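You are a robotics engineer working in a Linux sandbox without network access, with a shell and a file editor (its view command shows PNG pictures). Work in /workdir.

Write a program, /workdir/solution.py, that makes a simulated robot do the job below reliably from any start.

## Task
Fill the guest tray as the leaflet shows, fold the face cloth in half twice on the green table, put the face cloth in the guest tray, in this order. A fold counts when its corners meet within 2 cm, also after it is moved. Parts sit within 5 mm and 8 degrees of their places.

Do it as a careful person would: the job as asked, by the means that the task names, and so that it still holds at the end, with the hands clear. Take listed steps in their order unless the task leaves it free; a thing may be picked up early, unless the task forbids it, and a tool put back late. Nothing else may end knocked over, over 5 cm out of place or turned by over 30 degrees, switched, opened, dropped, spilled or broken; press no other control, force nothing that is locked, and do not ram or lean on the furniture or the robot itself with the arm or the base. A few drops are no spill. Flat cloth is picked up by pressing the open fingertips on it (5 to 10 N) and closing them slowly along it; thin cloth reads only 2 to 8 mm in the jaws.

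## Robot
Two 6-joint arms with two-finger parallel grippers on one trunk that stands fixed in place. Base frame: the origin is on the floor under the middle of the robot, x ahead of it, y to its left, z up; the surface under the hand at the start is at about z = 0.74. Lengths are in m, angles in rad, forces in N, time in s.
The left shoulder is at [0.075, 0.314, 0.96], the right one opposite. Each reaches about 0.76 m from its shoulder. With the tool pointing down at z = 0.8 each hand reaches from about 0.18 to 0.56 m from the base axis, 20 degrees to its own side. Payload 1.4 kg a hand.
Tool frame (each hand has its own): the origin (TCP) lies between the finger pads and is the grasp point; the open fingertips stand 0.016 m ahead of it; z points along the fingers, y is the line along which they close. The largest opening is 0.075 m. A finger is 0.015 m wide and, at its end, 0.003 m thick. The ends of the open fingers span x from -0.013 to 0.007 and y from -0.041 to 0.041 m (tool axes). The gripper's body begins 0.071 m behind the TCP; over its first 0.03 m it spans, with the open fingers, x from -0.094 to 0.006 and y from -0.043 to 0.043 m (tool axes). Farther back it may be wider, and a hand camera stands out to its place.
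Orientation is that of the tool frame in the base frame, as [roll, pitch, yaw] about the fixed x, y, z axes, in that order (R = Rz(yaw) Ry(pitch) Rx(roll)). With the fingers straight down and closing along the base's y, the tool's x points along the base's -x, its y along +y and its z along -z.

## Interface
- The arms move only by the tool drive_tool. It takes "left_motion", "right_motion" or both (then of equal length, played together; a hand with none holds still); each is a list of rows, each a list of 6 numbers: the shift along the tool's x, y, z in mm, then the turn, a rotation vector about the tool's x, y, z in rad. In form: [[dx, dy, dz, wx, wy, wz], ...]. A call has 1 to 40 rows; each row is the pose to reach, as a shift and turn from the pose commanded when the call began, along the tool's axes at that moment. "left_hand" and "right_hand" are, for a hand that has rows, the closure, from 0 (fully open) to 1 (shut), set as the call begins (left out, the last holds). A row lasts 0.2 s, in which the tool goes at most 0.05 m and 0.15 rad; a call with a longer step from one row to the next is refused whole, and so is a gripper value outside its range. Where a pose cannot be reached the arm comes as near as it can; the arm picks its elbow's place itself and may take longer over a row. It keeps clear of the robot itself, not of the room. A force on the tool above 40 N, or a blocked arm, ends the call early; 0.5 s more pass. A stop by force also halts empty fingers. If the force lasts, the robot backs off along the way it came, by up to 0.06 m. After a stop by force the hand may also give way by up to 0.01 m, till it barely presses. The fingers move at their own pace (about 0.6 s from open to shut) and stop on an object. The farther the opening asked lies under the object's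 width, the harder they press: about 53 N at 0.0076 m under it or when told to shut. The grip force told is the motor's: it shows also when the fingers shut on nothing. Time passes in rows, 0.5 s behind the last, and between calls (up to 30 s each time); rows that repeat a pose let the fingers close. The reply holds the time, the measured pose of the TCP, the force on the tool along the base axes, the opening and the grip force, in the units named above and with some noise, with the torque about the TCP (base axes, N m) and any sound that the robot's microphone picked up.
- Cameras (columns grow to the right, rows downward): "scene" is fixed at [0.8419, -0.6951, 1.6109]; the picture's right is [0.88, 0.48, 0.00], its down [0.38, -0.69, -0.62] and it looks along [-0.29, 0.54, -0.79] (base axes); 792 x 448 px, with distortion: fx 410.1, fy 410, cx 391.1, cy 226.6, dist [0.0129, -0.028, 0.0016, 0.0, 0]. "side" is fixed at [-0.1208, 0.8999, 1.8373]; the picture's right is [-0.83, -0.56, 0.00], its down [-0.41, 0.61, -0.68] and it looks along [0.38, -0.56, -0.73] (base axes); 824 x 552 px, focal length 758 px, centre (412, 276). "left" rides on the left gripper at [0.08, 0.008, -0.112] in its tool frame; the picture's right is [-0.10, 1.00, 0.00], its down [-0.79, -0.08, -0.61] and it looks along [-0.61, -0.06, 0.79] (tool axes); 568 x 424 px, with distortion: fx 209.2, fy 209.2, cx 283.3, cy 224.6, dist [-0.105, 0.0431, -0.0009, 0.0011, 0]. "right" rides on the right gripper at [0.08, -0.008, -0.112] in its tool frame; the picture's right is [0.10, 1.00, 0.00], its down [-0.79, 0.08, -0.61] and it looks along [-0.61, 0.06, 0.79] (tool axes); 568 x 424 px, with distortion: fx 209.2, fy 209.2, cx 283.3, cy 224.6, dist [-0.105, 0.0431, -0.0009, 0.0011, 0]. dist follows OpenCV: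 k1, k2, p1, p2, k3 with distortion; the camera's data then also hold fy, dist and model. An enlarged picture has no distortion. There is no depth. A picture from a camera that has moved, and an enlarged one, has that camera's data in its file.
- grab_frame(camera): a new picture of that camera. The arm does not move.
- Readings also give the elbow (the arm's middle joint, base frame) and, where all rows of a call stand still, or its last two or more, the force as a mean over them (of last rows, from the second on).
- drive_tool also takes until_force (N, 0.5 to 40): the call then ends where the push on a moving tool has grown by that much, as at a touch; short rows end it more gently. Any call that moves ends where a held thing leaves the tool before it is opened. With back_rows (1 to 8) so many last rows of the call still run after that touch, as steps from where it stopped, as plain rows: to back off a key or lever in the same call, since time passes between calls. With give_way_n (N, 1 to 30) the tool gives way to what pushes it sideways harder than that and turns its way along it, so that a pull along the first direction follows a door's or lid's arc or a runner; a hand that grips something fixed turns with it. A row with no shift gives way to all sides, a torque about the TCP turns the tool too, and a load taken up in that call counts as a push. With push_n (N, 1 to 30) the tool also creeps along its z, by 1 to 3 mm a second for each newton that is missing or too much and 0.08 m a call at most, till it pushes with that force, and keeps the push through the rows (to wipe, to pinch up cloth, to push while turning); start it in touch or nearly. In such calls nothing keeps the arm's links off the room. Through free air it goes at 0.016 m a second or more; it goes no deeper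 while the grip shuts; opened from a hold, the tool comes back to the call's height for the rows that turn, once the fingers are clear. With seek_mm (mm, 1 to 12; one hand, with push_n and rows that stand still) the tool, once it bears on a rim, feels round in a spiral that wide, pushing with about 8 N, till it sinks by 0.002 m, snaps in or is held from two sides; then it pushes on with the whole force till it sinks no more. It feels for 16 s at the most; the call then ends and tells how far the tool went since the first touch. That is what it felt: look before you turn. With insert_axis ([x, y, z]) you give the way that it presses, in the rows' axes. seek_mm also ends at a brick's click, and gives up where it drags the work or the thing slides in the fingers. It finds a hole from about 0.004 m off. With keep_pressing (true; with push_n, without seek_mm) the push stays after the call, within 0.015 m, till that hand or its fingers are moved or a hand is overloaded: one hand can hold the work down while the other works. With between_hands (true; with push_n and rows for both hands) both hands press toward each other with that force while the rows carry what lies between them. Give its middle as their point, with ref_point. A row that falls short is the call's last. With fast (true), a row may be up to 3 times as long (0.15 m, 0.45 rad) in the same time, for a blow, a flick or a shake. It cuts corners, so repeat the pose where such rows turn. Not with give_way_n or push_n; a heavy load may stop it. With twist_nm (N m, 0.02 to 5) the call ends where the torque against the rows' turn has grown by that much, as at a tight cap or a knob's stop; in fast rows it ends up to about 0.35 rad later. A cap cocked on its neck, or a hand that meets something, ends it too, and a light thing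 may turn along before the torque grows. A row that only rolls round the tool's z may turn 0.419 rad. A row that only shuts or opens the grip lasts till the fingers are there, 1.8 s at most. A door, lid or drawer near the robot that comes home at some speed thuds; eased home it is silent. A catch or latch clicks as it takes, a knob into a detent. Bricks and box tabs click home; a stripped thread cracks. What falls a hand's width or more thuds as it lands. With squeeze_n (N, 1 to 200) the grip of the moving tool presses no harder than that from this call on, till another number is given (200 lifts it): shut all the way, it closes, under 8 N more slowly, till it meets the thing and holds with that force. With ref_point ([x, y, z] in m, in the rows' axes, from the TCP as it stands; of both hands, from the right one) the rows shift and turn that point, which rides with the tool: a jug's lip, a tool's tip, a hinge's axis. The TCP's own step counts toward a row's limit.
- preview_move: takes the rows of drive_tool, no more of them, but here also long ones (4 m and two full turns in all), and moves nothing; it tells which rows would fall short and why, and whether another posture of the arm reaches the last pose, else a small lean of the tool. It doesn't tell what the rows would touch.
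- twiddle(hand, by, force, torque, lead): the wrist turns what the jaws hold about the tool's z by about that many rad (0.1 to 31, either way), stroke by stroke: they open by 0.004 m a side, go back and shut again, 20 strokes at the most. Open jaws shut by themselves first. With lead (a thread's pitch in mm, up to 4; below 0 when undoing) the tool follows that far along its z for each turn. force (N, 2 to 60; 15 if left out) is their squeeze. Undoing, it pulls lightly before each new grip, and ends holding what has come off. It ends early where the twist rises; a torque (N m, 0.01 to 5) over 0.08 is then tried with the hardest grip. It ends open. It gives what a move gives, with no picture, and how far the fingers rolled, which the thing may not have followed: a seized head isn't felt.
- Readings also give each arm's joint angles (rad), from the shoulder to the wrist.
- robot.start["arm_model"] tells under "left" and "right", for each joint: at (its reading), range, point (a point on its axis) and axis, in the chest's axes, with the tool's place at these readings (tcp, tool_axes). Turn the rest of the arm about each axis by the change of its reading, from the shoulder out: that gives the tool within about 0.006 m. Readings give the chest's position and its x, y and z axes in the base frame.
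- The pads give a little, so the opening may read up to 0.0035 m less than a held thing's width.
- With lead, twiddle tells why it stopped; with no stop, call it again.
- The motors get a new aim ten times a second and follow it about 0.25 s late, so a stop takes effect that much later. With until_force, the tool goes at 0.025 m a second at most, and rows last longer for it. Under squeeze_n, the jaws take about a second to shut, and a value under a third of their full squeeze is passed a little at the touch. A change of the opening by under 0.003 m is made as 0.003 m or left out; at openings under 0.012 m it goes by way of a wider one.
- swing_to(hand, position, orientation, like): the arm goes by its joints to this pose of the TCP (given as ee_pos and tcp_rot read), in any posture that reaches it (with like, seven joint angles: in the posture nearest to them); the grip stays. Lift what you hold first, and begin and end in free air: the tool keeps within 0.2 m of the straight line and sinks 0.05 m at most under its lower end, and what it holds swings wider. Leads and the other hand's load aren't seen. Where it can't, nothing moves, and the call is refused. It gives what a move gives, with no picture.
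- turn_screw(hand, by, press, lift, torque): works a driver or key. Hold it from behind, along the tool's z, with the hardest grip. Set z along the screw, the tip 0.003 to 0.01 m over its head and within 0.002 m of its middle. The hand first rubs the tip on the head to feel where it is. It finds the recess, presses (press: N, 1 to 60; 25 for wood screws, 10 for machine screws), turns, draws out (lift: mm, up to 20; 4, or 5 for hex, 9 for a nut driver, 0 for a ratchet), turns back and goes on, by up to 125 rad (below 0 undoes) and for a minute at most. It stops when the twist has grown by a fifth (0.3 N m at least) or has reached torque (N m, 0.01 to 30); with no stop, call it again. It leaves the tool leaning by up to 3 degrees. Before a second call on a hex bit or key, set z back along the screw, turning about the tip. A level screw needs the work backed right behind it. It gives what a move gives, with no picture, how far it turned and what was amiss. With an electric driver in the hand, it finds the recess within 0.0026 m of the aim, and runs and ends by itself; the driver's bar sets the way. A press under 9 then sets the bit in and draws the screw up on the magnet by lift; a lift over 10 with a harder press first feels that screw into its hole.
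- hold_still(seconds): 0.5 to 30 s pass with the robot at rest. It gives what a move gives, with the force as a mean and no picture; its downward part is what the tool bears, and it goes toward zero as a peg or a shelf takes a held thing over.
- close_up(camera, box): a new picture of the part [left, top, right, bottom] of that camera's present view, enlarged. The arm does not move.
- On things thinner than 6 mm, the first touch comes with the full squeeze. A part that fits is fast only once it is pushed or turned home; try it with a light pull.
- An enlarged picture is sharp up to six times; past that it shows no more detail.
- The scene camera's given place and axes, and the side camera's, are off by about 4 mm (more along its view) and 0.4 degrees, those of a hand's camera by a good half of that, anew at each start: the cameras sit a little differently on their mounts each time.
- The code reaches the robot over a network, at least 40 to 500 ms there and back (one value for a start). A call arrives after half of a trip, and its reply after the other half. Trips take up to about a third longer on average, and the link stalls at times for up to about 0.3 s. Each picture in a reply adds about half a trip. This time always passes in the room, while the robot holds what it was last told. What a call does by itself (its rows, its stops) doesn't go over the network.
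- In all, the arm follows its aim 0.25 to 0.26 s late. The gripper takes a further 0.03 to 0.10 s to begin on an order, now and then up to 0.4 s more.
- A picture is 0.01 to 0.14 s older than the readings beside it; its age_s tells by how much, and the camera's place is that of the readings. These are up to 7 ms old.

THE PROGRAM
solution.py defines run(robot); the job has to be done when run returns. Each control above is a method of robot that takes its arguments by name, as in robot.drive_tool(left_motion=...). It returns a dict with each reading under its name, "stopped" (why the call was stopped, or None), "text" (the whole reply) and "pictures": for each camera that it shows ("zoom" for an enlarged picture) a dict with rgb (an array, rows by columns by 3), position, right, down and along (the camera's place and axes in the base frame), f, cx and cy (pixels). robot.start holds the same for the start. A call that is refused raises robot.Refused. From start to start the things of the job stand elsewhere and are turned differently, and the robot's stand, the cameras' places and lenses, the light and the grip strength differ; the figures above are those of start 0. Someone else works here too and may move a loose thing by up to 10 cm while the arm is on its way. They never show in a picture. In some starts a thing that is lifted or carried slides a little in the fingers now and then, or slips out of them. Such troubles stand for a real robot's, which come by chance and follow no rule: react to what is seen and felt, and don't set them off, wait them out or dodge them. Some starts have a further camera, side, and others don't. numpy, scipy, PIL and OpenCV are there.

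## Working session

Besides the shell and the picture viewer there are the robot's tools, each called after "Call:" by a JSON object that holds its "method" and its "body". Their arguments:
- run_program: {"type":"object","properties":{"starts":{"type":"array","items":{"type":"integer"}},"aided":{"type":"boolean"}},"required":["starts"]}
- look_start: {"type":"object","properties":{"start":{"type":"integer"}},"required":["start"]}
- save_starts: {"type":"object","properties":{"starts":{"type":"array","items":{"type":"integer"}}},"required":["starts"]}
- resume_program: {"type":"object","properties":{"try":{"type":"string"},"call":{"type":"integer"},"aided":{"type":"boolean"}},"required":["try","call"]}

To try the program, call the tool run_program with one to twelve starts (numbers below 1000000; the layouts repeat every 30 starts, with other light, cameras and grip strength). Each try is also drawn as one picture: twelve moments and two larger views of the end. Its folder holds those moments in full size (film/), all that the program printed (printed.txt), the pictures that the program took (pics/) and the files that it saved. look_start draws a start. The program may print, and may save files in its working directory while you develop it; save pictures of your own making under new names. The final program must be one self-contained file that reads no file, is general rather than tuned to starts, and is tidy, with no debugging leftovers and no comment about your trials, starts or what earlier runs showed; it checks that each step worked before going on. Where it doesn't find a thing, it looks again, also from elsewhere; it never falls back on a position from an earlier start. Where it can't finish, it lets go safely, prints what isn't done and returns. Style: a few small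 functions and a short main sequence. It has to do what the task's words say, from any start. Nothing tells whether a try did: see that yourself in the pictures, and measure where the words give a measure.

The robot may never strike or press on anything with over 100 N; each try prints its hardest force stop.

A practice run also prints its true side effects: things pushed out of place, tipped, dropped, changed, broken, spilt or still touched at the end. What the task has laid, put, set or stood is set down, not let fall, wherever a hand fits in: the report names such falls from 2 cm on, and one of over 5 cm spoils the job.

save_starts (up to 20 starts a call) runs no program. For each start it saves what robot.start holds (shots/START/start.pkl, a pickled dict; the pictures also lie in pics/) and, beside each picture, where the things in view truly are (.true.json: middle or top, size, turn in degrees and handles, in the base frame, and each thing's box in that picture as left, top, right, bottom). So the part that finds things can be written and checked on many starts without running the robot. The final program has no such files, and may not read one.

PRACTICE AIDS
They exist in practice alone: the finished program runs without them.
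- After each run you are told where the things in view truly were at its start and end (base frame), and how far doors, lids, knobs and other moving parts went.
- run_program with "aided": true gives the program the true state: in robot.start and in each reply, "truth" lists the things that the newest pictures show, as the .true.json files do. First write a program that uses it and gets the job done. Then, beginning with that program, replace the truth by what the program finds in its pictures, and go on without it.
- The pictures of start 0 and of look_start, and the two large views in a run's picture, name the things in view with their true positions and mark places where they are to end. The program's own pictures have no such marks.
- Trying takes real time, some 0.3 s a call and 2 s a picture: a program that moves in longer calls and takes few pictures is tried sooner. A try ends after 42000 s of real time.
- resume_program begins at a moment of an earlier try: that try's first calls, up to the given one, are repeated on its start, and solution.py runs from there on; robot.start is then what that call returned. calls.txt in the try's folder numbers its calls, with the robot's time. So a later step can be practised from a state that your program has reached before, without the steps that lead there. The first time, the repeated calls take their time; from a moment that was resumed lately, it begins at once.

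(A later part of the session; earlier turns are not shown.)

```bash
cd /workdir && cat src/scene.py && cat dev.py | head -120 && cat c1.py && cat ed.py
```

```text
# ----------------------------------------------------------------- the scene

STANDING = [np.eye(3)]
LEANING = [spin(at_level(way, 0.0)) for angle in (0.15, 0.3) for way in ring(angle, 10)]
LYING = [turn(2, angle) @ turn(1, np.pi / 2) for angle in np.radians(np.arange(0, 360, 20))]


def leeway_to_turn(axes, angle):
    """How freely a part may turn about each axis as it is fitted standing, leaning or lying."""
    return (0.003, 0.003, 1e-4) if axes[2, 2] > 0.999 else (angle, angle, 1e-4) if axes[2, 2] > 0.7 else (0.003, 0.003, angle)


class Heap:
    """The space that the crumpled cloth may fill: what looks like cloth from somewhere and bare from nowhere."""

    def __init__(self, cells, shots):
        self.cells = cells[self.filled(cells, shots) > 0.5]
        self.tree = cKDTree(np.r_[self.cells, [[0, 0, 0]]])

    @staticmethod
    def filled(cells, shots):
        cloth = bare = 0
        for shot in shots:
            c, seen = shot.colours(shot.project(cells)), shot.sees(cells)
            cloth = cloth + seen * is_cloth(c) * ramp(c[:, 2], -1.8, -1.4) / min(len(shots), 2)
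            bare = np.maximum(bare, seen * (1 - is_cloth(c)) * ramp(c[:, 1], 0.15, 0.05) * np.maximum(is_table(c), ramp(c[:, 0], 0.2, 0.3)))
        return np.minimum(cloth, 1) - 2 * bare

    def clearance(self, points):
        """Distance to the cloth, which may be brushed."""
        gap = np.minimum(self.tree.query(points, distance_upper_bound=0.06)[0], 0.06) - 0.006
        return np.maximum(gap, 0.009 + 0.3 * gap)


class Scene:
    """Where everything is."""

    def __init__(self, rig, table, tray, leaflet):
        self.rig, self.table, self.tray, self.leaflet = rig, table, tray, leaflet
        self.parts, self.heap, self.outline = make_parts(), None, None
        self.cloth_at_tray, self.favoured = False, np.zeros(2)

    def spots(self, step, inset=0.0):
        """A grid on the table around the leaflet."""
        spots = self.table.world(at_level(block(inset - self.table.size / 2, self.table.size / 2 - inset, step), 0))
        return spots[self.leaflet.clearance(spots) > inset]

    def clearances(self, points, but=None):
        """Distances from points to each thing on the table."""
        return [points[..., 2] - TABLE_Z, self.tray.clearance(points), self.leaflet.clearance(points) - 0.012,
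                *[part.clearance(points) - 0.003 for part in self.parts if part.frame and part is not but],
                *([self.heap.clearance(points)] if self.heap and self.heap is not but else [])]

    def room(self, arm, q, gap=None, but=None, neighbour=None):
        """What is free around the links, the fingers, the gripper's body and the load, thing by thing."""
        solids = arm.solids(q, gap)
        groups = [np.concatenate(solids[a:b]) for a, b in ((1, 3), (3, 9), (9, 13))]
        if arm.load:
            but = arm.load
            origin, axes = carried(arm.pose(q), arm.hold)
            groups.append(but.corners[::4] @ axes.T + origin)
        points, firsts = np.concatenate(groups), np.cumsum([0] + [len(group) for group in groups[:-1]])
        gaps = np.minimum.reduceat(self.clearances(points, but) + [self.rig.clearance(arm, points, neighbour)], firsts, 1)
        gaps[-1, 2] = min(gaps[-1, 2], arm.leeway(q) + 0.007)
        return gaps - [0.008, 0.001, 0.007, 0.0][:len(groups)]

    def gap_to_parts(self, arm, q):
        """How far the open hand is from the nearest part."""
        points = np.concatenate(arm.solids(q, OPENING))
        return min([part.clearance(points).min() for part in self.parts if part.frame], default=np.inf)

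    def seat(self, part):
        """Where a part's foot belongs, and how deep it lies under the rim around it."""
        if part.name == "soap":
            return self.parts[0].world([0, 0, 0.006]), 0.016
        return self.tray.world([*self.tray.pockets[part.name][:2], self.tray.floor]), self.tray.deck - self.tray.floor

    def resting(self, part, spots, axes):
        """The origins of a part that stands or lies with its middle over these spots of the table or the tray."""
        ground = self.tray.covers(spots) * np.where(self.tray.local(spots)[..., 1] > 0.048, Tray.deck, Tray.floor)
        middle = ground + (part.height / 2 if axes[2, 2] > 0.7 else part.radius)
        return at_level(spots, TABLE_Z + middle) - axes[:, 2] * part.height / 2

    def locate(self, part, shots, postures):
        """Find a loose part where it was or else anywhere in one of the postures; tells whether it is seen."""
        def evidence(pose):
            part.put(*pose, (0.008, 0.008, 0.0005, *leeway_to_turn(pose[1], 0.2)))
            share = fit_part(part, shots, 0.005)
            origin, axes = part.pose()
            return share + likeness(part, shots, origin[None], axes[:, 2])[0], (origin, axes)
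        before = part.frame and part.pose()
        best = evidence(before) if before else (0, None)
        if best[0] < 1.2:
            spots, found = self.spots(0.006), []
            for other in self.parts:
                spots = spots[other.clearance(at_level(spots, TABLE_Z + 0.02)) > 0] if other.stowed else spots
            for axes in postures:
                origins = self.resting(part, spots, axes)
                found += [(score, (origin, axes)) for origin, score in peaks(origins, likeness(part, shots, origins, axes[:, 2]), 4, 0.015)]
            if part.name != "soap" or self.parts[0].stowed:
                for axes in STANDING + LEANING:
                    origin = self.seat(part)[0] + 0.009 * (UP - axes[:, 2]) + part.radius * np.hypot(*axes[:2, 2]) * UP
                    found.append((likeness(part, shots, origin[None], axes[:, 2])[0], (origin, axes)))
            best = max([best] + [evidence(pose) for score, pose in sorted(found, key=first)[-14:] if score > 0.2], key=first)
        pose = best[1] if best[0] > 1.05 else before
        log("locate", part.name, best[0], pose and pose[0], pose and pose[1][:, 2], true_things().get(part.name, {}).get("centre"))
        part.frame = None
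        if pose:
            part.put(*pose)
        return best[0] > 1.05

    def follow_tray(self, shots, place=None, enough=0.42):
        """Fit the tray, with what is in it, where it was or at a new place; tells whether it is there."""
        stowed = [part for part in self.parts if part.stowed]
        places = [self.tray.local(part.pose()[0]) for part in stowed]
        reach = max((0.015 if place else 0.008) * shot.scale(self.tray.pose()[0]) for shot in shots)
        errors, best = [shot.error for shot in shots if shot.arm], (-1, None)
        for shift in at_level([[0, 0], *ring(0.012, 6)], 0.0):
            if best[0] < 0.6:
                tray = Tray(place or self.tray.place.value, [part.name for part in stowed])
                tray.place.value += shift
                best = max(best, (refine(shots, [tray], [tray.place] + errors, np.geomspace(max(reach, 4), 3, 3)), tray), key=first)
        tray = best[1]
        share = refine(shots, [tray], [tray.place] + errors, (2.5,))
        log("tray", share, tray.place.value)
        if share > enough:
            self.tray = tray
            for part, place in zip(stowed, places):
                part.put(tray.world(place), part.pose()[1])
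        return share > enough

    def find_tray_again(self, shots):
        """Look for a tray that was moved, in one shot after the other."""
        turns = self.tray.place.value[2] + np.radians(np.arange(-87, 88, 3))
        return self.follow_tray(shots) or any(
            self.follow_tray(shots, find_oblong(some, is_wood, Tray.size, TABLE_Z + 0.015, turns))
            for some in [shots] + [[shot] for shot in shots])

    def loose(self):
        return [part for part in self.parts if not part.stowed and all(arm.load is not part for arm in self.rig.arms)]

    def update(self, shots, postures):
        """Take in new shots; gives the loose parts that they don't show."""
        cells = (self.spots(0.01)[:, None] + np.outer(np.arange(0.004, 0.07, 0.01), UP)).reshape(-1, 3)
        self.heap = Heap(cells, shots)
        return [part for part in self.loose() if not self.locate(part, shots, postures)]

    def overview(self):
        return self.rig.look(None, self.table.world(block((-0.35, -0.45, 0), (0.25, 0.45, 0.06), 1)))


def carried(tool, hold):
    """A held part's pose, from the tool's pose and the tool's pose in the part's frame."""
    axes = tool[1] @ hold[1].T
    return tool[0] - axes @ hold[0], axes


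# -------------------------------------------------------------- free movement

DRAWN_IN = np.array([0.0, 0.0, 1.3, 1.4, 0.0, 0.0])
DETOURS = sorted(itertools.product((0, 0.1, 0.25, 0.5, 1), repeat=2), key=sum)


def joint_path(knots, step):
    return [q for a, b in zip(knots, knots[1:]) for q in np.linspace(a, b, 2 + int(np.abs(b - a).max() / step))[1:]]


def route(scene, arm, goal, gap=None):
    """The postures on the most direct way to the goal that keeps clear of everything."""
    def room(postures):
        return np.min([scene.room(arm, q, gap, neighbour=neighbour) for q in postures], (0, 2))
    other = scene.rig.other(arm)
    neighbour = other.bulk(other.goal)
    wanted = np.minimum(0.02, room([arm.goal, goal]) - 0.002)
    ways = []
    for shares in DETOURS:
        knots = [arm.goal, *[q + share * (DRAWN_IN - q) * [0, 1, 1, 1, 0, 0] for q, share in zip((arm.goal, goal), shares)], goal]
        free = room(joint_path(knots, 0.05))
        if np.all(free >= wanted):
            return knots
        ways.append(((min(free.min(), wanted.min()), np.min(free - wanted)), knots))
    (least, _), knots = max(ways, key=first)
    if least < min(wanted.min() - 0.006, 0.003):
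        raise Trouble("there is no free way")
    return knots


def travel(scene, arm, goal, gap=None):
    """Bring an arm to rest at a posture."""
    if goal is None:
        raise Trouble("a pose is out of reach")
    if np.abs(goal - arm.goal).max() > 1e-6:
        knots = route(scene, arm, goal, gap)
        path = joint_path(knots, 0.1)
        behind = [q for q in [arm.goal] + path if np.abs(q - goal).max() > 1e-6]
        ending = [goal + share * (behind[-1] - goal) for share in (0.3, 0.06, 0, 0)]
        scene.rig.play({arm: behind[1:] + ending}, gap and {arm: gap})


def make_way(scene, worker=None):
    """Park the arms, first the one that can get away."""
    arms = [arm for arm in scene.rig.arms if arm is not worker]
    with contextlib.suppress(Trouble):
        travel(scene, arms[-1], arms[-1].parked)
    for arm in arms:
        travel(scene, arm, arm.parked)


def look_round(scene, places=(0, 2, 7)):
    """Shots from some of each hand's lookouts and from the scene camera."""
    shots = []
    make_way(scene)
    for arm in scene.rig.arms:
        for place in places:
            travel(scene, arm, lookout(arm, *LOOKOUTS[place]))
            shots.append(scene.rig.look(arm))
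        travel(scene, arm, arm.parked)
    return [scene.overview()] + shots
import pickle,glob,json,sys,time
for f in open('/workdir/src/ORDER').read().split(): exec(compile(open(f'/workdir/src/{f}.py').read(),f'/workdir/src/{f}.py','exec'))
exec(open('/workdir/src/devhead.py').read())
sys.path.insert(0,'/workdir')
from mont import mont
np.set_printoptions(precision=4,suppress=True,linewidth=200)
def joints(o,side): return np.delete(np.array(o[side+'_joint angles']),2)
def truth(s):
    T={}
    for k in (s%30,s%30+30):
      for f in glob.glob(f'/workdir/shots/{k}/pics/*.true.json'):
        for t in json.load(open(f))['things']:
            n=t['name'].split()[-1]
            if 'cheese' in t['name']: continue
            if n=='tray' and 'top' in t: n='bay'
            T[{'tube':'balm'}.get(n,n)]=dict(t,c=np.array(t.get('centre',t.get('top'))))
    return T
class FakeRobot:
    class Refused(Exception): pass
    def __init__(s,k): s.start=pickle.load(open(f'/workdir/shots/{k}/start.pkl','rb'))
    def swing_to(s,**k): return s.start
    def grab_frame(s,camera): return s.start
    def close_up(s,camera,box): return dict(pictures=dict(zoom=s.start['pictures'][camera]))
def load(run):
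    """shots of a run as Shot objects with frozen poses"""
    D=pickle.load(open(f'{run}/shots.pkl','rb')); out=[]
    for d in D['shots']:
        s=Shot.__new__(Shot); s.__dict__.update(d); s.rgb=cv2.imdecode(d['rgb'],1); s.hidden=cv2.imdecode(d['hidden'],0)
        s.size=np.array(s.rgb.shape[1::-1]); s.arm=None; s.given=(s.position,s.axes); s.error=Unknown(np.zeros(6),[0.0007]*3+[0.0025]*3); s.unknowns=[s.error]
        s.screen=Leaflet(D['extra']['leaflet']); out.append(s)
    return out,D['extra']
def ready(s):
    s.smooth=cv2.GaussianBlur(s.rgb.astype(np.float32),(0,0),0.8); return s
def dots(im,shot,P,col,r=0):
    for u in shot.project(P).reshape(-1,2):
        if shot.inside(u): cv2.circle(im,(int(round(u[0])),int(round(u[1]))),r,col,-1)
def overlay(shot,bodies,hid=True):
    im=shot.rgb.copy()
    if hid: im[cv2.morphologyEx(shot.hidden,cv2.MORPH_GRADIENT,np.ones((2,2)))>0]=(255,0,255)
    for b in bodies:
        o,R=b.pose()
        if hasattr(b,'outlines'):
            for P,_,_ in b.outlines((shot.position-o)@R): dots(im,shot,P@R.T+o,(0,255,255))
        else: dots(im,shot,b.corners(),(0,0,255),2)
    return im
def show(p,u,Z=300):
    m=Match(u,p,3); r=.04*u.scale(p.middle()); c=u.project(p.middle()); k=Z/2/r
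    im=cv2.warpAffine(u.rgb,np.array([[k,0,Z/2-k*c[0]],[0,k,Z/2-k*c[1]]]),(Z,Z),flags=cv2.INTER_CUBIC)
    for Q,_,_ in p.outlines(p.local(u.position)):
        for v in (u.project(p.world(Q))-c)*k+Z/2: cv2.circle(im,tuple(v.round().astype(int)),1,(255,0,255),-1)
    for v in (m.pixels-c)*k+Z/2: cv2.circle(im,tuple(v.round().astype(int)),1,(0,255,255),-1)
    return im
def sheet(ims,name='v/s.png',cols=6):
    ims=list(ims); ims+=[ims[0]*0]*(-len(ims)%cols)
    cv2.imwrite(name,np.vstack([np.hstack(ims[i:i+cols]) for i in range(0,len(ims),cols)])[:,:,::-1])

def true_scene(s):
    rig=Rig(FakeRobot(s)); T=truth(s)
    for a in rig.arms: a.parked=a.goal=a.q=parking_posture(rig,a); a.parked_bulk=a.bulk(a.parked)
    T.setdefault('leaflet',dict(c=T['table']['c']+[.23,-.1,0],yaw=-90))
    yaw=lambda n:np.radians(T[n]['yaw'])
    sc=Scene(rig,Table([*T['table']['c'][:2],0]),Tray([*T['tray']['c'][:2],yaw('tray')]),Leaflet([*T['leaflet']['c'][:2],(yaw('leaflet')+np.pi/4)%(np.pi/2)-np.pi/4])); rig.screen=sc.leaflet
    for p in sc.parts: p.put(at_level(T[p.name]['c'],TABLE_Z),np.eye(3))
    h=sc.heap=Heap.__new__(Heap); C=np.array(T['cloth']['corners']+T['cloth']['own_corners'])[:,:2].astype(np.float32); H=cv2.convexHull(C)
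    h.cells=np.array([[*g[:2],z] for g in sc.spots(.01) for d in [cv2.pointPolygonTest(H,tuple(g[:2]),True)+.015] if d>0 for z in np.arange(.744,min(T['cloth']['top_z'],.76+d),.01)]); h.tree=cKDTree(h.cells)
    return sc

class Kin:
    class Refused(Exception): pass
    def __init__(s,S): s.p={d['side']:d['sent'] for d in S['arms']}; s.g={k:.04 for k in s.p}; s.start=s.rep()
    def rep(s):
        o=dict(t=0,text='t:',stopped=None)
        for k,p in s.p.items(): o.update({k+'_joint angles':np.insert(inverse(k,*p),2,0),k+'_finger_gap':max(s.g[k],.004),k+'_wrist_force':[0,0,0]})
        DEV['last']=o; return o
    def drive_tool(s,**k):
        for a in s.p:
            if a+'_motion' in k: r=np.array(k[a+'_motion'][-1]); p,R=s.p[a]; s.p[a]=(p+R@r[:3]/1000,R@spin(r[3:]))
            if a+'_hand' in k: s.g[a]=.075*(1-k[a+'_hand'])
        return s.rep()
    def __getattr__(s,n): return lambda **k:s.rep()
def kscene(f):
    D=pickle.load(open('/workdir/runs/'+f,'rb')); sc=dev_load(Kin(D),D)
    def read(reply):
        for a in sc.rig.arms: a.read(reply); a.q=a.goal.copy()
        return reply
    sc.rig.read=read; return sc

def reshot(sc,run,p,side=None,gap=.04):
    """Rebuild picture p of a run as a Shot, with the calibration of scene sc."""
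    F=sorted([f for f in glob.glob(f'/workdir/runs/{run}/pics/*.png') if not os.path.basename(f).startswith('000_')],key=lambda f:int(os.path.basename(f).split('_')[0]))
    pic=json.load(open(F[p][:-3]+'json')); pic['rgb']=cv2.imread(F[p])[:,:,::-1].copy(); v=View(pic); rig=sc.rig; best=(9,None)
    if v.position[2]>1.45: return Shot(pic,rig,None)
    for a in rig.arms:
        a.q=a.parked.copy()
        R=v.axes@a.eye[1].T; U,_,Vt=np.linalg.svd(R); R=U@Vt; q=inverse(a.side,v.position-R@a.eye[0],R)
        if q is not None and side in(None,a.side) and np.all(q>a.limits[:,0]-.04) and np.all(q<a.limits[:,1]+.04): best=min(best,(a.distance(v.position),a,q),key=first)
    a=best[1]; a.q=best[2]; a.gap=gap
    return Shot(pic,rig,a)

def ktrue(s):
    sc=true_scene(s); rig=sc.rig
    for a in rig.arms: a.sent=forward(a.side,a.goal); a.adrift=False
    rig.robot=Kin(dict(arms=[dict(side=a.side,sent=a.sent) for a in rig.arms]))
    def read(reply):
        for a in rig.arms: a.read(reply); a.q=a.goal.copy()
        return reply
    rig.read=read; return sc
exec(open('/workdir/dev.py').read())
run=sys.argv[1]
D=pickle.load(open(f'/workdir/runs/{run}/shots.pkl','rb')); print(D['extra'])
print([(s['cam'],s['call'],str(s['note'])[:5]) for s in D['shots'] if s['cam']=='scene'][:8])
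s=[s for s in D['shots'] if s['cam']=='scene' and str(s['note'])[:5]=='FOLD1'][0]
v=View(dict(rgb=cv2.imdecode(s['rgb'],1),position=s['position'],right=s['axes'][:,0],down=s['axes'][:,1],along=s['axes'][:,2],f=s['focal'][0],cx=s['centre'][0]+.5,cy=s['centre'][1]+.5))
im=cv2.resize(v.rgb[:,:,::-1],None,fx=2,fy=2,interpolation=cv2.INTER_CUBIC)
T=Table(D['extra']['table']); R=Tray(D['extra']['tray'])
C=[t for t in s['truth'] if 'cloth' in t['name']][0]; C=np.array([C[k] for k in C if 'corner' in k][0])
for P,col in((T.world(T.outlines(0)[0][0]),(255,0,0)),(R.world(R.corners),(255,0,0)),(C,(0,255,255))):
    for p in v.project(P): cv2.circle(im,tuple((2*p+.5).round().astype(int)),2,col,-1)
print(v.position)
cv2.imwrite('v/s.png',im)
def sub(f,*pairs):
    s=open(f).read()
    for a,b in zip(pairs[::2],pairs[1::2]):
        if isinstance(a,tuple):
            i=s.index(a[0]); j=s.index(a[1],i) if a[1] else len(s); s=s[:i]+b+s[j:]
        else:
            assert s.count(a)==1,(f,a,s.count(a)); s=s.replace(a,b)
    open(f,'w').write(s)
```

```bash
cd /workdir && cat src/rig.py | sed -n 1,369p
```

```text
# ----------------------------------------------------------------- the robot

OPENING = 0.075
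TIP = 0.016
BACKLASH = np.array([2.5, 0.5, 0.3, 0.5, 2.0, 1.2]) / 1000


class Trouble(Exception):
    """A step did not work."""


class Slip(Trouble):
    """What was between the fingers has left them."""


class Unknown:
    """Numbers that are fitted to pictures, with a Gaussian prior."""

    def __init__(self, value, spread):
        self.value = np.array(value, float)
        self.prior = self.value.copy()
        self.spread = np.broadcast_to(spread, self.value.shape)


def spin(vector):
    return cv2.Rodrigues(np.array(vector, float))[0]


def ring(radius, count=48):
    angles = np.arange(count) * 2 * np.pi / count
    return radius * np.c_[np.cos(angles), np.sin(angles)]


def block(low, high, step=0.015):
    """Points that fill a box."""
    spans = [np.linspace(a, b, int(np.ceil(abs(b - a) / step)) + 1) for a, b in zip(low, high)]
    return np.stack(np.meshgrid(*spans, indexing="ij"), -1).reshape(-1, len(spans))


def rod(a, b, radius):
    """Points on a cylinder from a to b."""
    across = np.linalg.svd(np.subtract(b, a)[None])[2][1:]
    return (np.linspace(a, b, 5)[:, None] + ring(radius, 8) @ across).reshape(-1, 3)


def plate(*sections):
    """Points on a finger from its sections (z, least x, inner y, outer y)."""
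    cuts = np.concatenate([np.linspace(a, b, 4) for a, b in zip(sections, sections[1:])])
    return np.concatenate([block((x, inner, z), (0.006, outer, z)) for z, x, inner, outer in cuts])


FINGER = [plate((TIP, -0.005, 0, 0.003), (-0.012, -0.031, 0.001, 0.007)),
          plate((-0.012, -0.031, 0.001, 0.007), (-0.037, -0.054, 0.002, 0.016)),
          plate((-0.037, -0.054, 0.002, 0.016), (-0.053, -0.096, 0.004, 0.022), (-0.085, -0.096, 0.005, 0.029))]
HAND = [block((-0.096, -0.046, -0.102), (0.006, 0.046, -0.066), 0.025),
        rod((-0.044, 0, -0.1), (-0.044, 0, -0.17), 0.032),
        block((-0.02, -0.014, -0.13), (0.08, 0.014, -0.118), 0.03),
        block((-0.012, -0.018, -0.012), (0.012, 0.018, 0.012)) @ turn(1, 0.66) + [0.0875, 0, -0.123]]


def hand_solids(position, axes, gap):
    """The fingers, the gripper's body and, last, its camera, as convex clouds of points."""
    fingers = [(piece + [0, gap / 2, 0]) * [1, s, 1] for piece in FINGER for s in (1, -1)]
    return [points @ axes.T + position for points in fingers + HAND]


HULL = np.concatenate(hand_solids(0, np.eye(3), 0.05))
HULL = HULL[ConvexHull(HULL).vertices]
TRUNK = [block((-0.08, -0.42, 0.81), (0.13, 0.42, 0.88), 0.08), rod((0, 0, 0.88), (0, 0, 1.7), 0.04)]


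class Arm:
    """An arm's readings, its command, and the calibration that gives its true pose."""

    def __init__(self, side, start):
        self.side = side
        self.base = np.array([BASE_X, SIDES[side] * BASE_Y, SHOULDER_Z])
        self.limits = np.delete(start["arm_model"][side]["range"], 2, 0) + [0.03, -0.03]
        self.limits[2, 0] = FOREARM_BEND + 0.12
        self.offsets = Unknown([0, 0.012, 0, 0, 0, 0], [0.015, 0.015, 0.015, 0.07, 0.03, 0.05])
        self.stand = Unknown([0, 0, 0, 0, -0.015], [0.015, 0.005, 0.005, 0.01, 0.01])
        self.mount = Unknown(np.zeros(6), [0.003] * 3 + [0.004] * 3)
        self.way, self.trim, self.squeezing = np.ones(6), np.zeros(6), False
        self.read(start)
        self.goal = self.q.copy()
        self.sent = self.adrift = self.parked = self.parked_bulk = self.load = self.hold = None

    def read(self, reply):
        self.reading = np.delete(reply[self.side + "_joint angles"], 2)
        self.q = self.reading - BACKLASH * self.way
        self.gap = reply[self.side + "_finger_gap"]

    def bend(self, q):
        """How far the joints truly are from their readings."""
        pitch = q[1] + q[2] + q[3]
        return self.offsets.value + [0, 0, 0, 0.012 * np.sin(pitch), 0.0075 * (q[4] - np.pi / 2) * np.cos(pitch), 0]

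    def pose(self, q=None):
        """True TCP position and tool axes."""
        q = self.q if q is None else q
        position, axes = forward(self.side, q + self.bend(q))
        tilt = spin([*self.stand.value[3:], 0])
        return tilt @ (position - self.base) + self.base + self.stand.value[:3], tilt @ axes

    def aim(self):
        return self.pose(self.goal)

    def solve(self, position, axes, margin=0.0):
        """Joint readings that put the tool truly at the pose, or None."""
        tilt = spin([*self.stand.value[3:], 0])
        q = inverse(self.side, (position - self.base - self.stand.value[:3]) @ tilt + self.base, tilt.T @ axes)
        if q is not None:
            q = q - self.bend(q - self.bend(q))
            if np.all(q > self.limits[:, 0] + margin) and np.all(q < self.limits[:, 1] - margin):
                return q
        return None

    def bearing(self, point):
        return np.arctan2(point[1] - self.base[1], point[0] - self.base[0])

    def distance(self, point):
        return np.hypot(point[1] - self.base[1], point[0] - self.base[0])

    def solids(self, q=None, gap=None):
        """The links and the hand as convex clouds of points."""
        q = self.q if q is None else q
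        out = turn(2, -SIDES[self.side] * q[0])[:, 0]
        pitches = np.cumsum(q[1:4]) - [0, FOREARM_BEND, 0]
        links = np.outer(np.sin(pitches), out) + np.outer(np.cos(pitches), UP)
        shoulder = self.base + SHOULDER_OUT * out
        elbow, wrist, knuckle = shoulder + np.cumsum(links * [[UPPER_ARM], [FOREARM], [WRIST]], 0)
        over, ahead = (np.sin(a) * UP - np.cos(a) * out for a in pitches[1:])
        return [rod(shoulder - 0.05 * links[0], elbow + 0.05 * links[0], 0.05),
                rod(elbow + 0.03 * over - 0.04 * links[1], wrist + 0.035 * links[1], 0.055),
                rod(knuckle - 0.04 * ahead, knuckle + 0.1 * ahead, 0.043),
                *hand_solids(*self.pose(q), self.gap if gap is None else gap)]

    def leeway(self, q):
        """How much nearer to its trunk the robot would let the hand come."""
        position, axes = forward(self.side, q)
        return box_distance(HULL @ axes.T + position, *TRUNK[0][[0, -1]]).min() - 0.036

    def bulk(self, q):
        return cKDTree(np.concatenate(self.solids(q)))

    def lead(self):
        """What the command must be ahead of the goal for the joints to overcome their friction."""
        reach = self.distance(forward(self.side, self.goal)[0])
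        up = np.array([5.5, 7 + 32 * reach, 15, 14.5, 13.5, 13]) / 1000
        down = np.array([5.5, max(75 * reach - 4.5, 12), 21, 15.5, 14, 13]) / 1000
        return np.where(self.way > 0, up, -down) + self.way * BACKLASH + self.trim

    def command(self, goal):
        """Take the next goal; the joint command that brings the arm there."""
        step = goal - self.goal
        back = step * self.way < -0.0005
        self.way[back] *= -1
        self.trim[back] = 0
        self.goal = goal.copy()
        return goal + self.lead()

    def nudge(self, step):
        """Aim the resting joints a small step on, with the lead that they were found to need."""
        back, on = step * self.way < 0, step * self.way > 0
        self.trim += self.goal - self.q
        self.trim[on] = (np.maximum(self.trim * self.way, -0.003) * self.way)[on]
        self.way[back] *= -1
        self.trim[back] = -0.002 * self.way[back]
        self.goal = self.q + step


class Rig:
    """Moves the arms along joint paths, and takes pictures."""

    def __init__(self, robot):
        self.robot = robot
        self.arms = self.left, self.right = [Arm(side, robot.start) for side in SIDES]
        self.scene_error = Unknown(np.zeros(6), [0.004, 0.004, 0.008] + [0.007] * 3)
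        self.tints, self.screen = {}, None
        self.lenses = {camera: View(robot.start["pictures"][camera]) for camera in ("scene", *SIDES)}
        for arm in self.arms:
            position, axes = forward(arm.side, np.delete(robot.start["arm_model"][arm.side]["at"], 2))
            lens = self.lenses[arm.side]
            arm.eye = (lens.position - position) @ axes, axes.T @ lens.axes
            self.take_over(arm)

    def read(self, reply):
        for arm in self.arms:
            arm.read(reply)
        return reply

    def take_over(self, arm):
        """Command the pose where the arm is, so that the commanded pose is known."""
        arm.sent, arm.adrift = forward(arm.side, arm.reading), True
        with contextlib.suppress(self.robot.Refused):
            reply = self.robot.swing_to(hand=arm.side, position=arm.sent[0].tolist(),
                                        orientation=Rotation.from_matrix(arm.sent[1]).as_euler("xyz").tolist(),
                                        like=np.insert(arm.reading, 2, 0).tolist())
            arm.adrift = bool(self.read(reply)["stopped"])
        arm.goal, arm.trim = arm.q.copy(), np.zeros(6)

    def play(self, paths, gaps=None, squeeze=None):
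        """Run equally long joint paths, and set the finger gaps as they begin."""
        poses = {arm: [arm.sent] + [forward(arm.side, arm.command(q)) for q in path] for arm, path in paths.items()}
        poses = spaced(poses, 0.048, 0.145)
        for arm in gaps or {}:
            arm.squeezing = bool(squeeze)
        for row in range(0, len(next(iter(poses.values()))), 40):
            call = {arm.side + "_hand": float(np.clip(1 - gap / OPENING, 0, 1)) for arm, gap in (gaps or {}).items()}
            call.update({"squeeze_n": squeeze} if squeeze else {})
            for arm in paths:
                origin, axes = arm.sent
                batch = poses[arm][row:row + 40]
                call[arm.side + "_motion"] = [
                    np.r_[(p - origin) @ axes * 1000, Rotation.from_matrix(axes.T @ r).as_rotvec()].tolist()
                    for p, r in batch]
                arm.sent = batch[-1]
            reply = self.read(self.robot.drive_tool(**call))
            misses = [float(miss) for miss in re.findall(r"short by ([\d.]+) m", reply["text"])]
            if reply["stopped"] or misses:
                log("STOPPED", reply["stopped"], [t for t in reply["text"].split("\n") if "short" in t])
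                for arm in self.arms:
                    self.take_over(arm)
                if "left the tool" in str(reply["stopped"]):
                    raise Slip("the load has slipped")
                if reply["stopped"] or max(misses) > 0.012:
                    raise Trouble("the move was cut short")
                return
        for arm in paths:
            if arm.adrift and arm.pose()[0][2] > TABLE_Z + 0.07:
                log("ADRIFT")
                self.take_over(arm)

    def follow(self, waypoints, speed=0.15, **grip):
        """Move tools in straight lines through equally many true poses."""
        poses = spaced({arm: [arm.aim(), *way] for arm, way in waypoints.items()}, speed / 5, min(speed, 0.11))
        paths = {arm: [arm.solve(*pose) for pose in way] for arm, way in poses.items()}
        if any(q is None for path in paths.values() for q in path):
            raise Trouble("a pose is out of reach")
        self.play(paths, **grip)

    def swing(self, goals, **grip):
        """Move arms evenly by their joints."""
        count = 1 + int(max(np.abs(q - arm.goal).max() for arm, q in goals.items()) / 0.1)
        self.play({arm: np.linspace(arm.goal, q, count + 1)[1:] for arm, q in goals.items()}, **grip)

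    def grip(self, gaps, squeeze=None, rows=3):
        self.play({arm: [arm.goal] * rows for arm in gaps}, gaps, squeeze)

    def rest(self, seconds=0.5):
        self.read(self.robot.hold_still(seconds=seconds))

    def settle(self, arm, position, within, joints=range(5), weights=(1, 1, 1), rounds=3):
        """Work off what friction has left between the TCP and a position, with as few joints as will do."""
        for _ in range(rounds):
            miss = (position - arm.pose()[0]) * weights
            log("miss", miss * 1000)
            if np.linalg.norm(miss) < within:
                break
            if np.abs(arm.goal - arm.q).max() > 0.025:
                self.follow({arm: [(arm.aim()[0] + 0.8 * miss, arm.aim()[1])] * 3})
                continue
            levers = jacobian(arm.side, arm.q)[:3] * np.c_[list(weights)]
            options = []
            for chosen in map(list, itertools.chain(*[itertools.combinations(joints, count) for count in (1, 2, 3)])):
                step = np.zeros(6)
                step[chosen] = np.clip(np.linalg.lstsq(levers[:, chosen], miss, rcond=0.05)[0], -0.04, 0.04)
                cost = np.sum((miss - levers @ step) ** 2) + np.sum((0.002 * levers[:, chosen]) ** 2) + 0.03 ** 2 * step @ step
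                options.append((cost, step))
            arm.nudge(min(options, key=first)[1])
            self.play({arm: [arm.goal] * 3})

    def other(self, arm):
        return self.left if arm is self.right else self.right

    def clearance(self, arm, points, neighbour=None):
        """Distance from points of one arm to the trunk, its own base and the other arm, parked unless given."""
        return np.minimum.reduce([box_distance(points, *TRUNK[0][[0, -1]]) - 0.012,
                                  box_distance(points - arm.base, (0, 0, -0.1), (0, 0, 0)) - 0.085,
                                  (neighbour or self.other(arm).parked_bulk).query(points, distance_upper_bound=0.07)[0] - 0.025])

    def look(self, arm=None, around=None):
        """A picture from a hand's camera or the scene camera, enlarged to show the given points."""
        camera = arm.side if arm else "scene"
        lens = self.lenses[camera]
        box = None
        if around is not None:
            pixels = lens.project(around, eye_pose(arm, arm.q) if arm else None)
            middle, half = (pixels.max(0) + pixels.min(0)) / 2, np.ptp(pixels, axis=0) / 2
            half = lens.size * max(*(half / lens.size), 1 / 12)
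            if half[0] < 0.45 * lens.size[0]:
                middle = np.clip(middle, half, lens.size - half)
                box = np.r_[middle - half, middle + half].round().astype(int).tolist()
        if box:
            picture = self.robot.close_up(camera=camera, box=box)["pictures"]["zoom"]
        else:
            picture = self.robot.grab_frame(camera=camera)["pictures"][camera]
        return Shot(picture, self, arm)


def spaced(poses, step, angle):
    """Poses after the first, with more in between, so that no tool goes farther than step or turns more than angle."""
    result = {arm: [] for arm in poses}
    for i in range(len(next(iter(poses.values()))) - 1):
        legs = {arm: (way[i + 1][0] - way[i][0], Rotation.from_matrix(way[i + 1][1] @ way[i][1].T).as_rotvec())
                for arm, way in poses.items()}
        count = 1 + int(max(max(np.linalg.norm(d) / step, np.linalg.norm(w) / angle) for d, w in legs.values()))
        for arm, (d, w) in legs.items():
            position, axes = poses[arm][i]
            result[arm] += [(position + d * t, spin(w * t) @ axes) for t in np.arange(1, count + 1) / count]
    return result


def nudged(position, axes, error):
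    return position + axes @ error[:3], axes @ spin(error[3:])


def eye_pose(arm, q):
    position, axes = arm.pose(q)
    return nudged(position + axes @ arm.eye[0], axes @ arm.eye[1], arm.mount.value)


class Shot(View):
    """A picture whose camera pose follows the calibration, with what the robot hides marked."""

    def __init__(self, picture, rig, arm):
        super().__init__(picture)
        self.arm, self.q = arm, arm.q.copy() if arm else None
        self.given, self.screen = (self.position, self.axes), rig.screen
        self.error = Unknown(np.zeros(6), [0.0007] * 3 + [0.0025] * 3) if arm else rig.scene_error
        self.unknowns = [self.error] + ([arm.offsets, arm.stand, arm.mount] if arm else [])
        self.position, self.axes = self.pose()
        self.smooth = cv2.GaussianBlur(self.rgb.astype(np.float32), (0, 0), 0.8)
        self.hidden = np.zeros(self.rgb.shape[:2], np.uint8)
        for solid in TRUNK + [s for other in rig.arms for s in (other.solids()[3:-2] if other is arm else other.solids())]:
            self.hide(solid)
        self.tint = rig.tints[arm] = table_tint(self, rig.tints.get(arm))
        keep(self)

    def pose(self):
        return nudged(*(eye_pose(self.arm, self.q) if self.arm else self.given), self.error.value)

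    def hide(self, solid, margin=0.001):
        solid = solid[(solid - self.position) @ self.axes[:, 2] > 0.02]
        if len(solid) > 2:
            hull = cv2.convexHull(np.clip(self.project(solid), -2e4, 2e4).astype(np.int32))
            cv2.fillConvexPoly(self.hidden, hull, 255)
            cv2.polylines(self.hidden, [hull], True, 255, int(3 + 2 * margin * self.scale(solid).mean()))

    def open(self, pixels):
        """Which pixels lie in the picture and are not hidden."""
        return self.inside(pixels, 2) & (sample(self.hidden, pixels) == 0)

    def sees(self, points):
        """Which points are hidden neither by the robot nor by the leaflet."""
        ways = self.position - points
        ways = ways * np.minimum(1, 0.27 / np.maximum(ways[..., 2:], 1e-3))
        blocked = [self.screen.clearance(points + share * ways) < 0.01 for share in np.linspace(0.05, 1, 12)]
        return self.open(self.project(points)) & ~np.any(blocked, 0)

    def colours(self, pixels=None):
        """Colours relative to the table's."""
        return chroma(self.smooth if pixels is None else sample(self.smooth, pixels)) - self.tint

    def painted(self, paint):
        """How well each pixel suits a colour."""
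        return paint(self.colours()).astype(np.float32)
```

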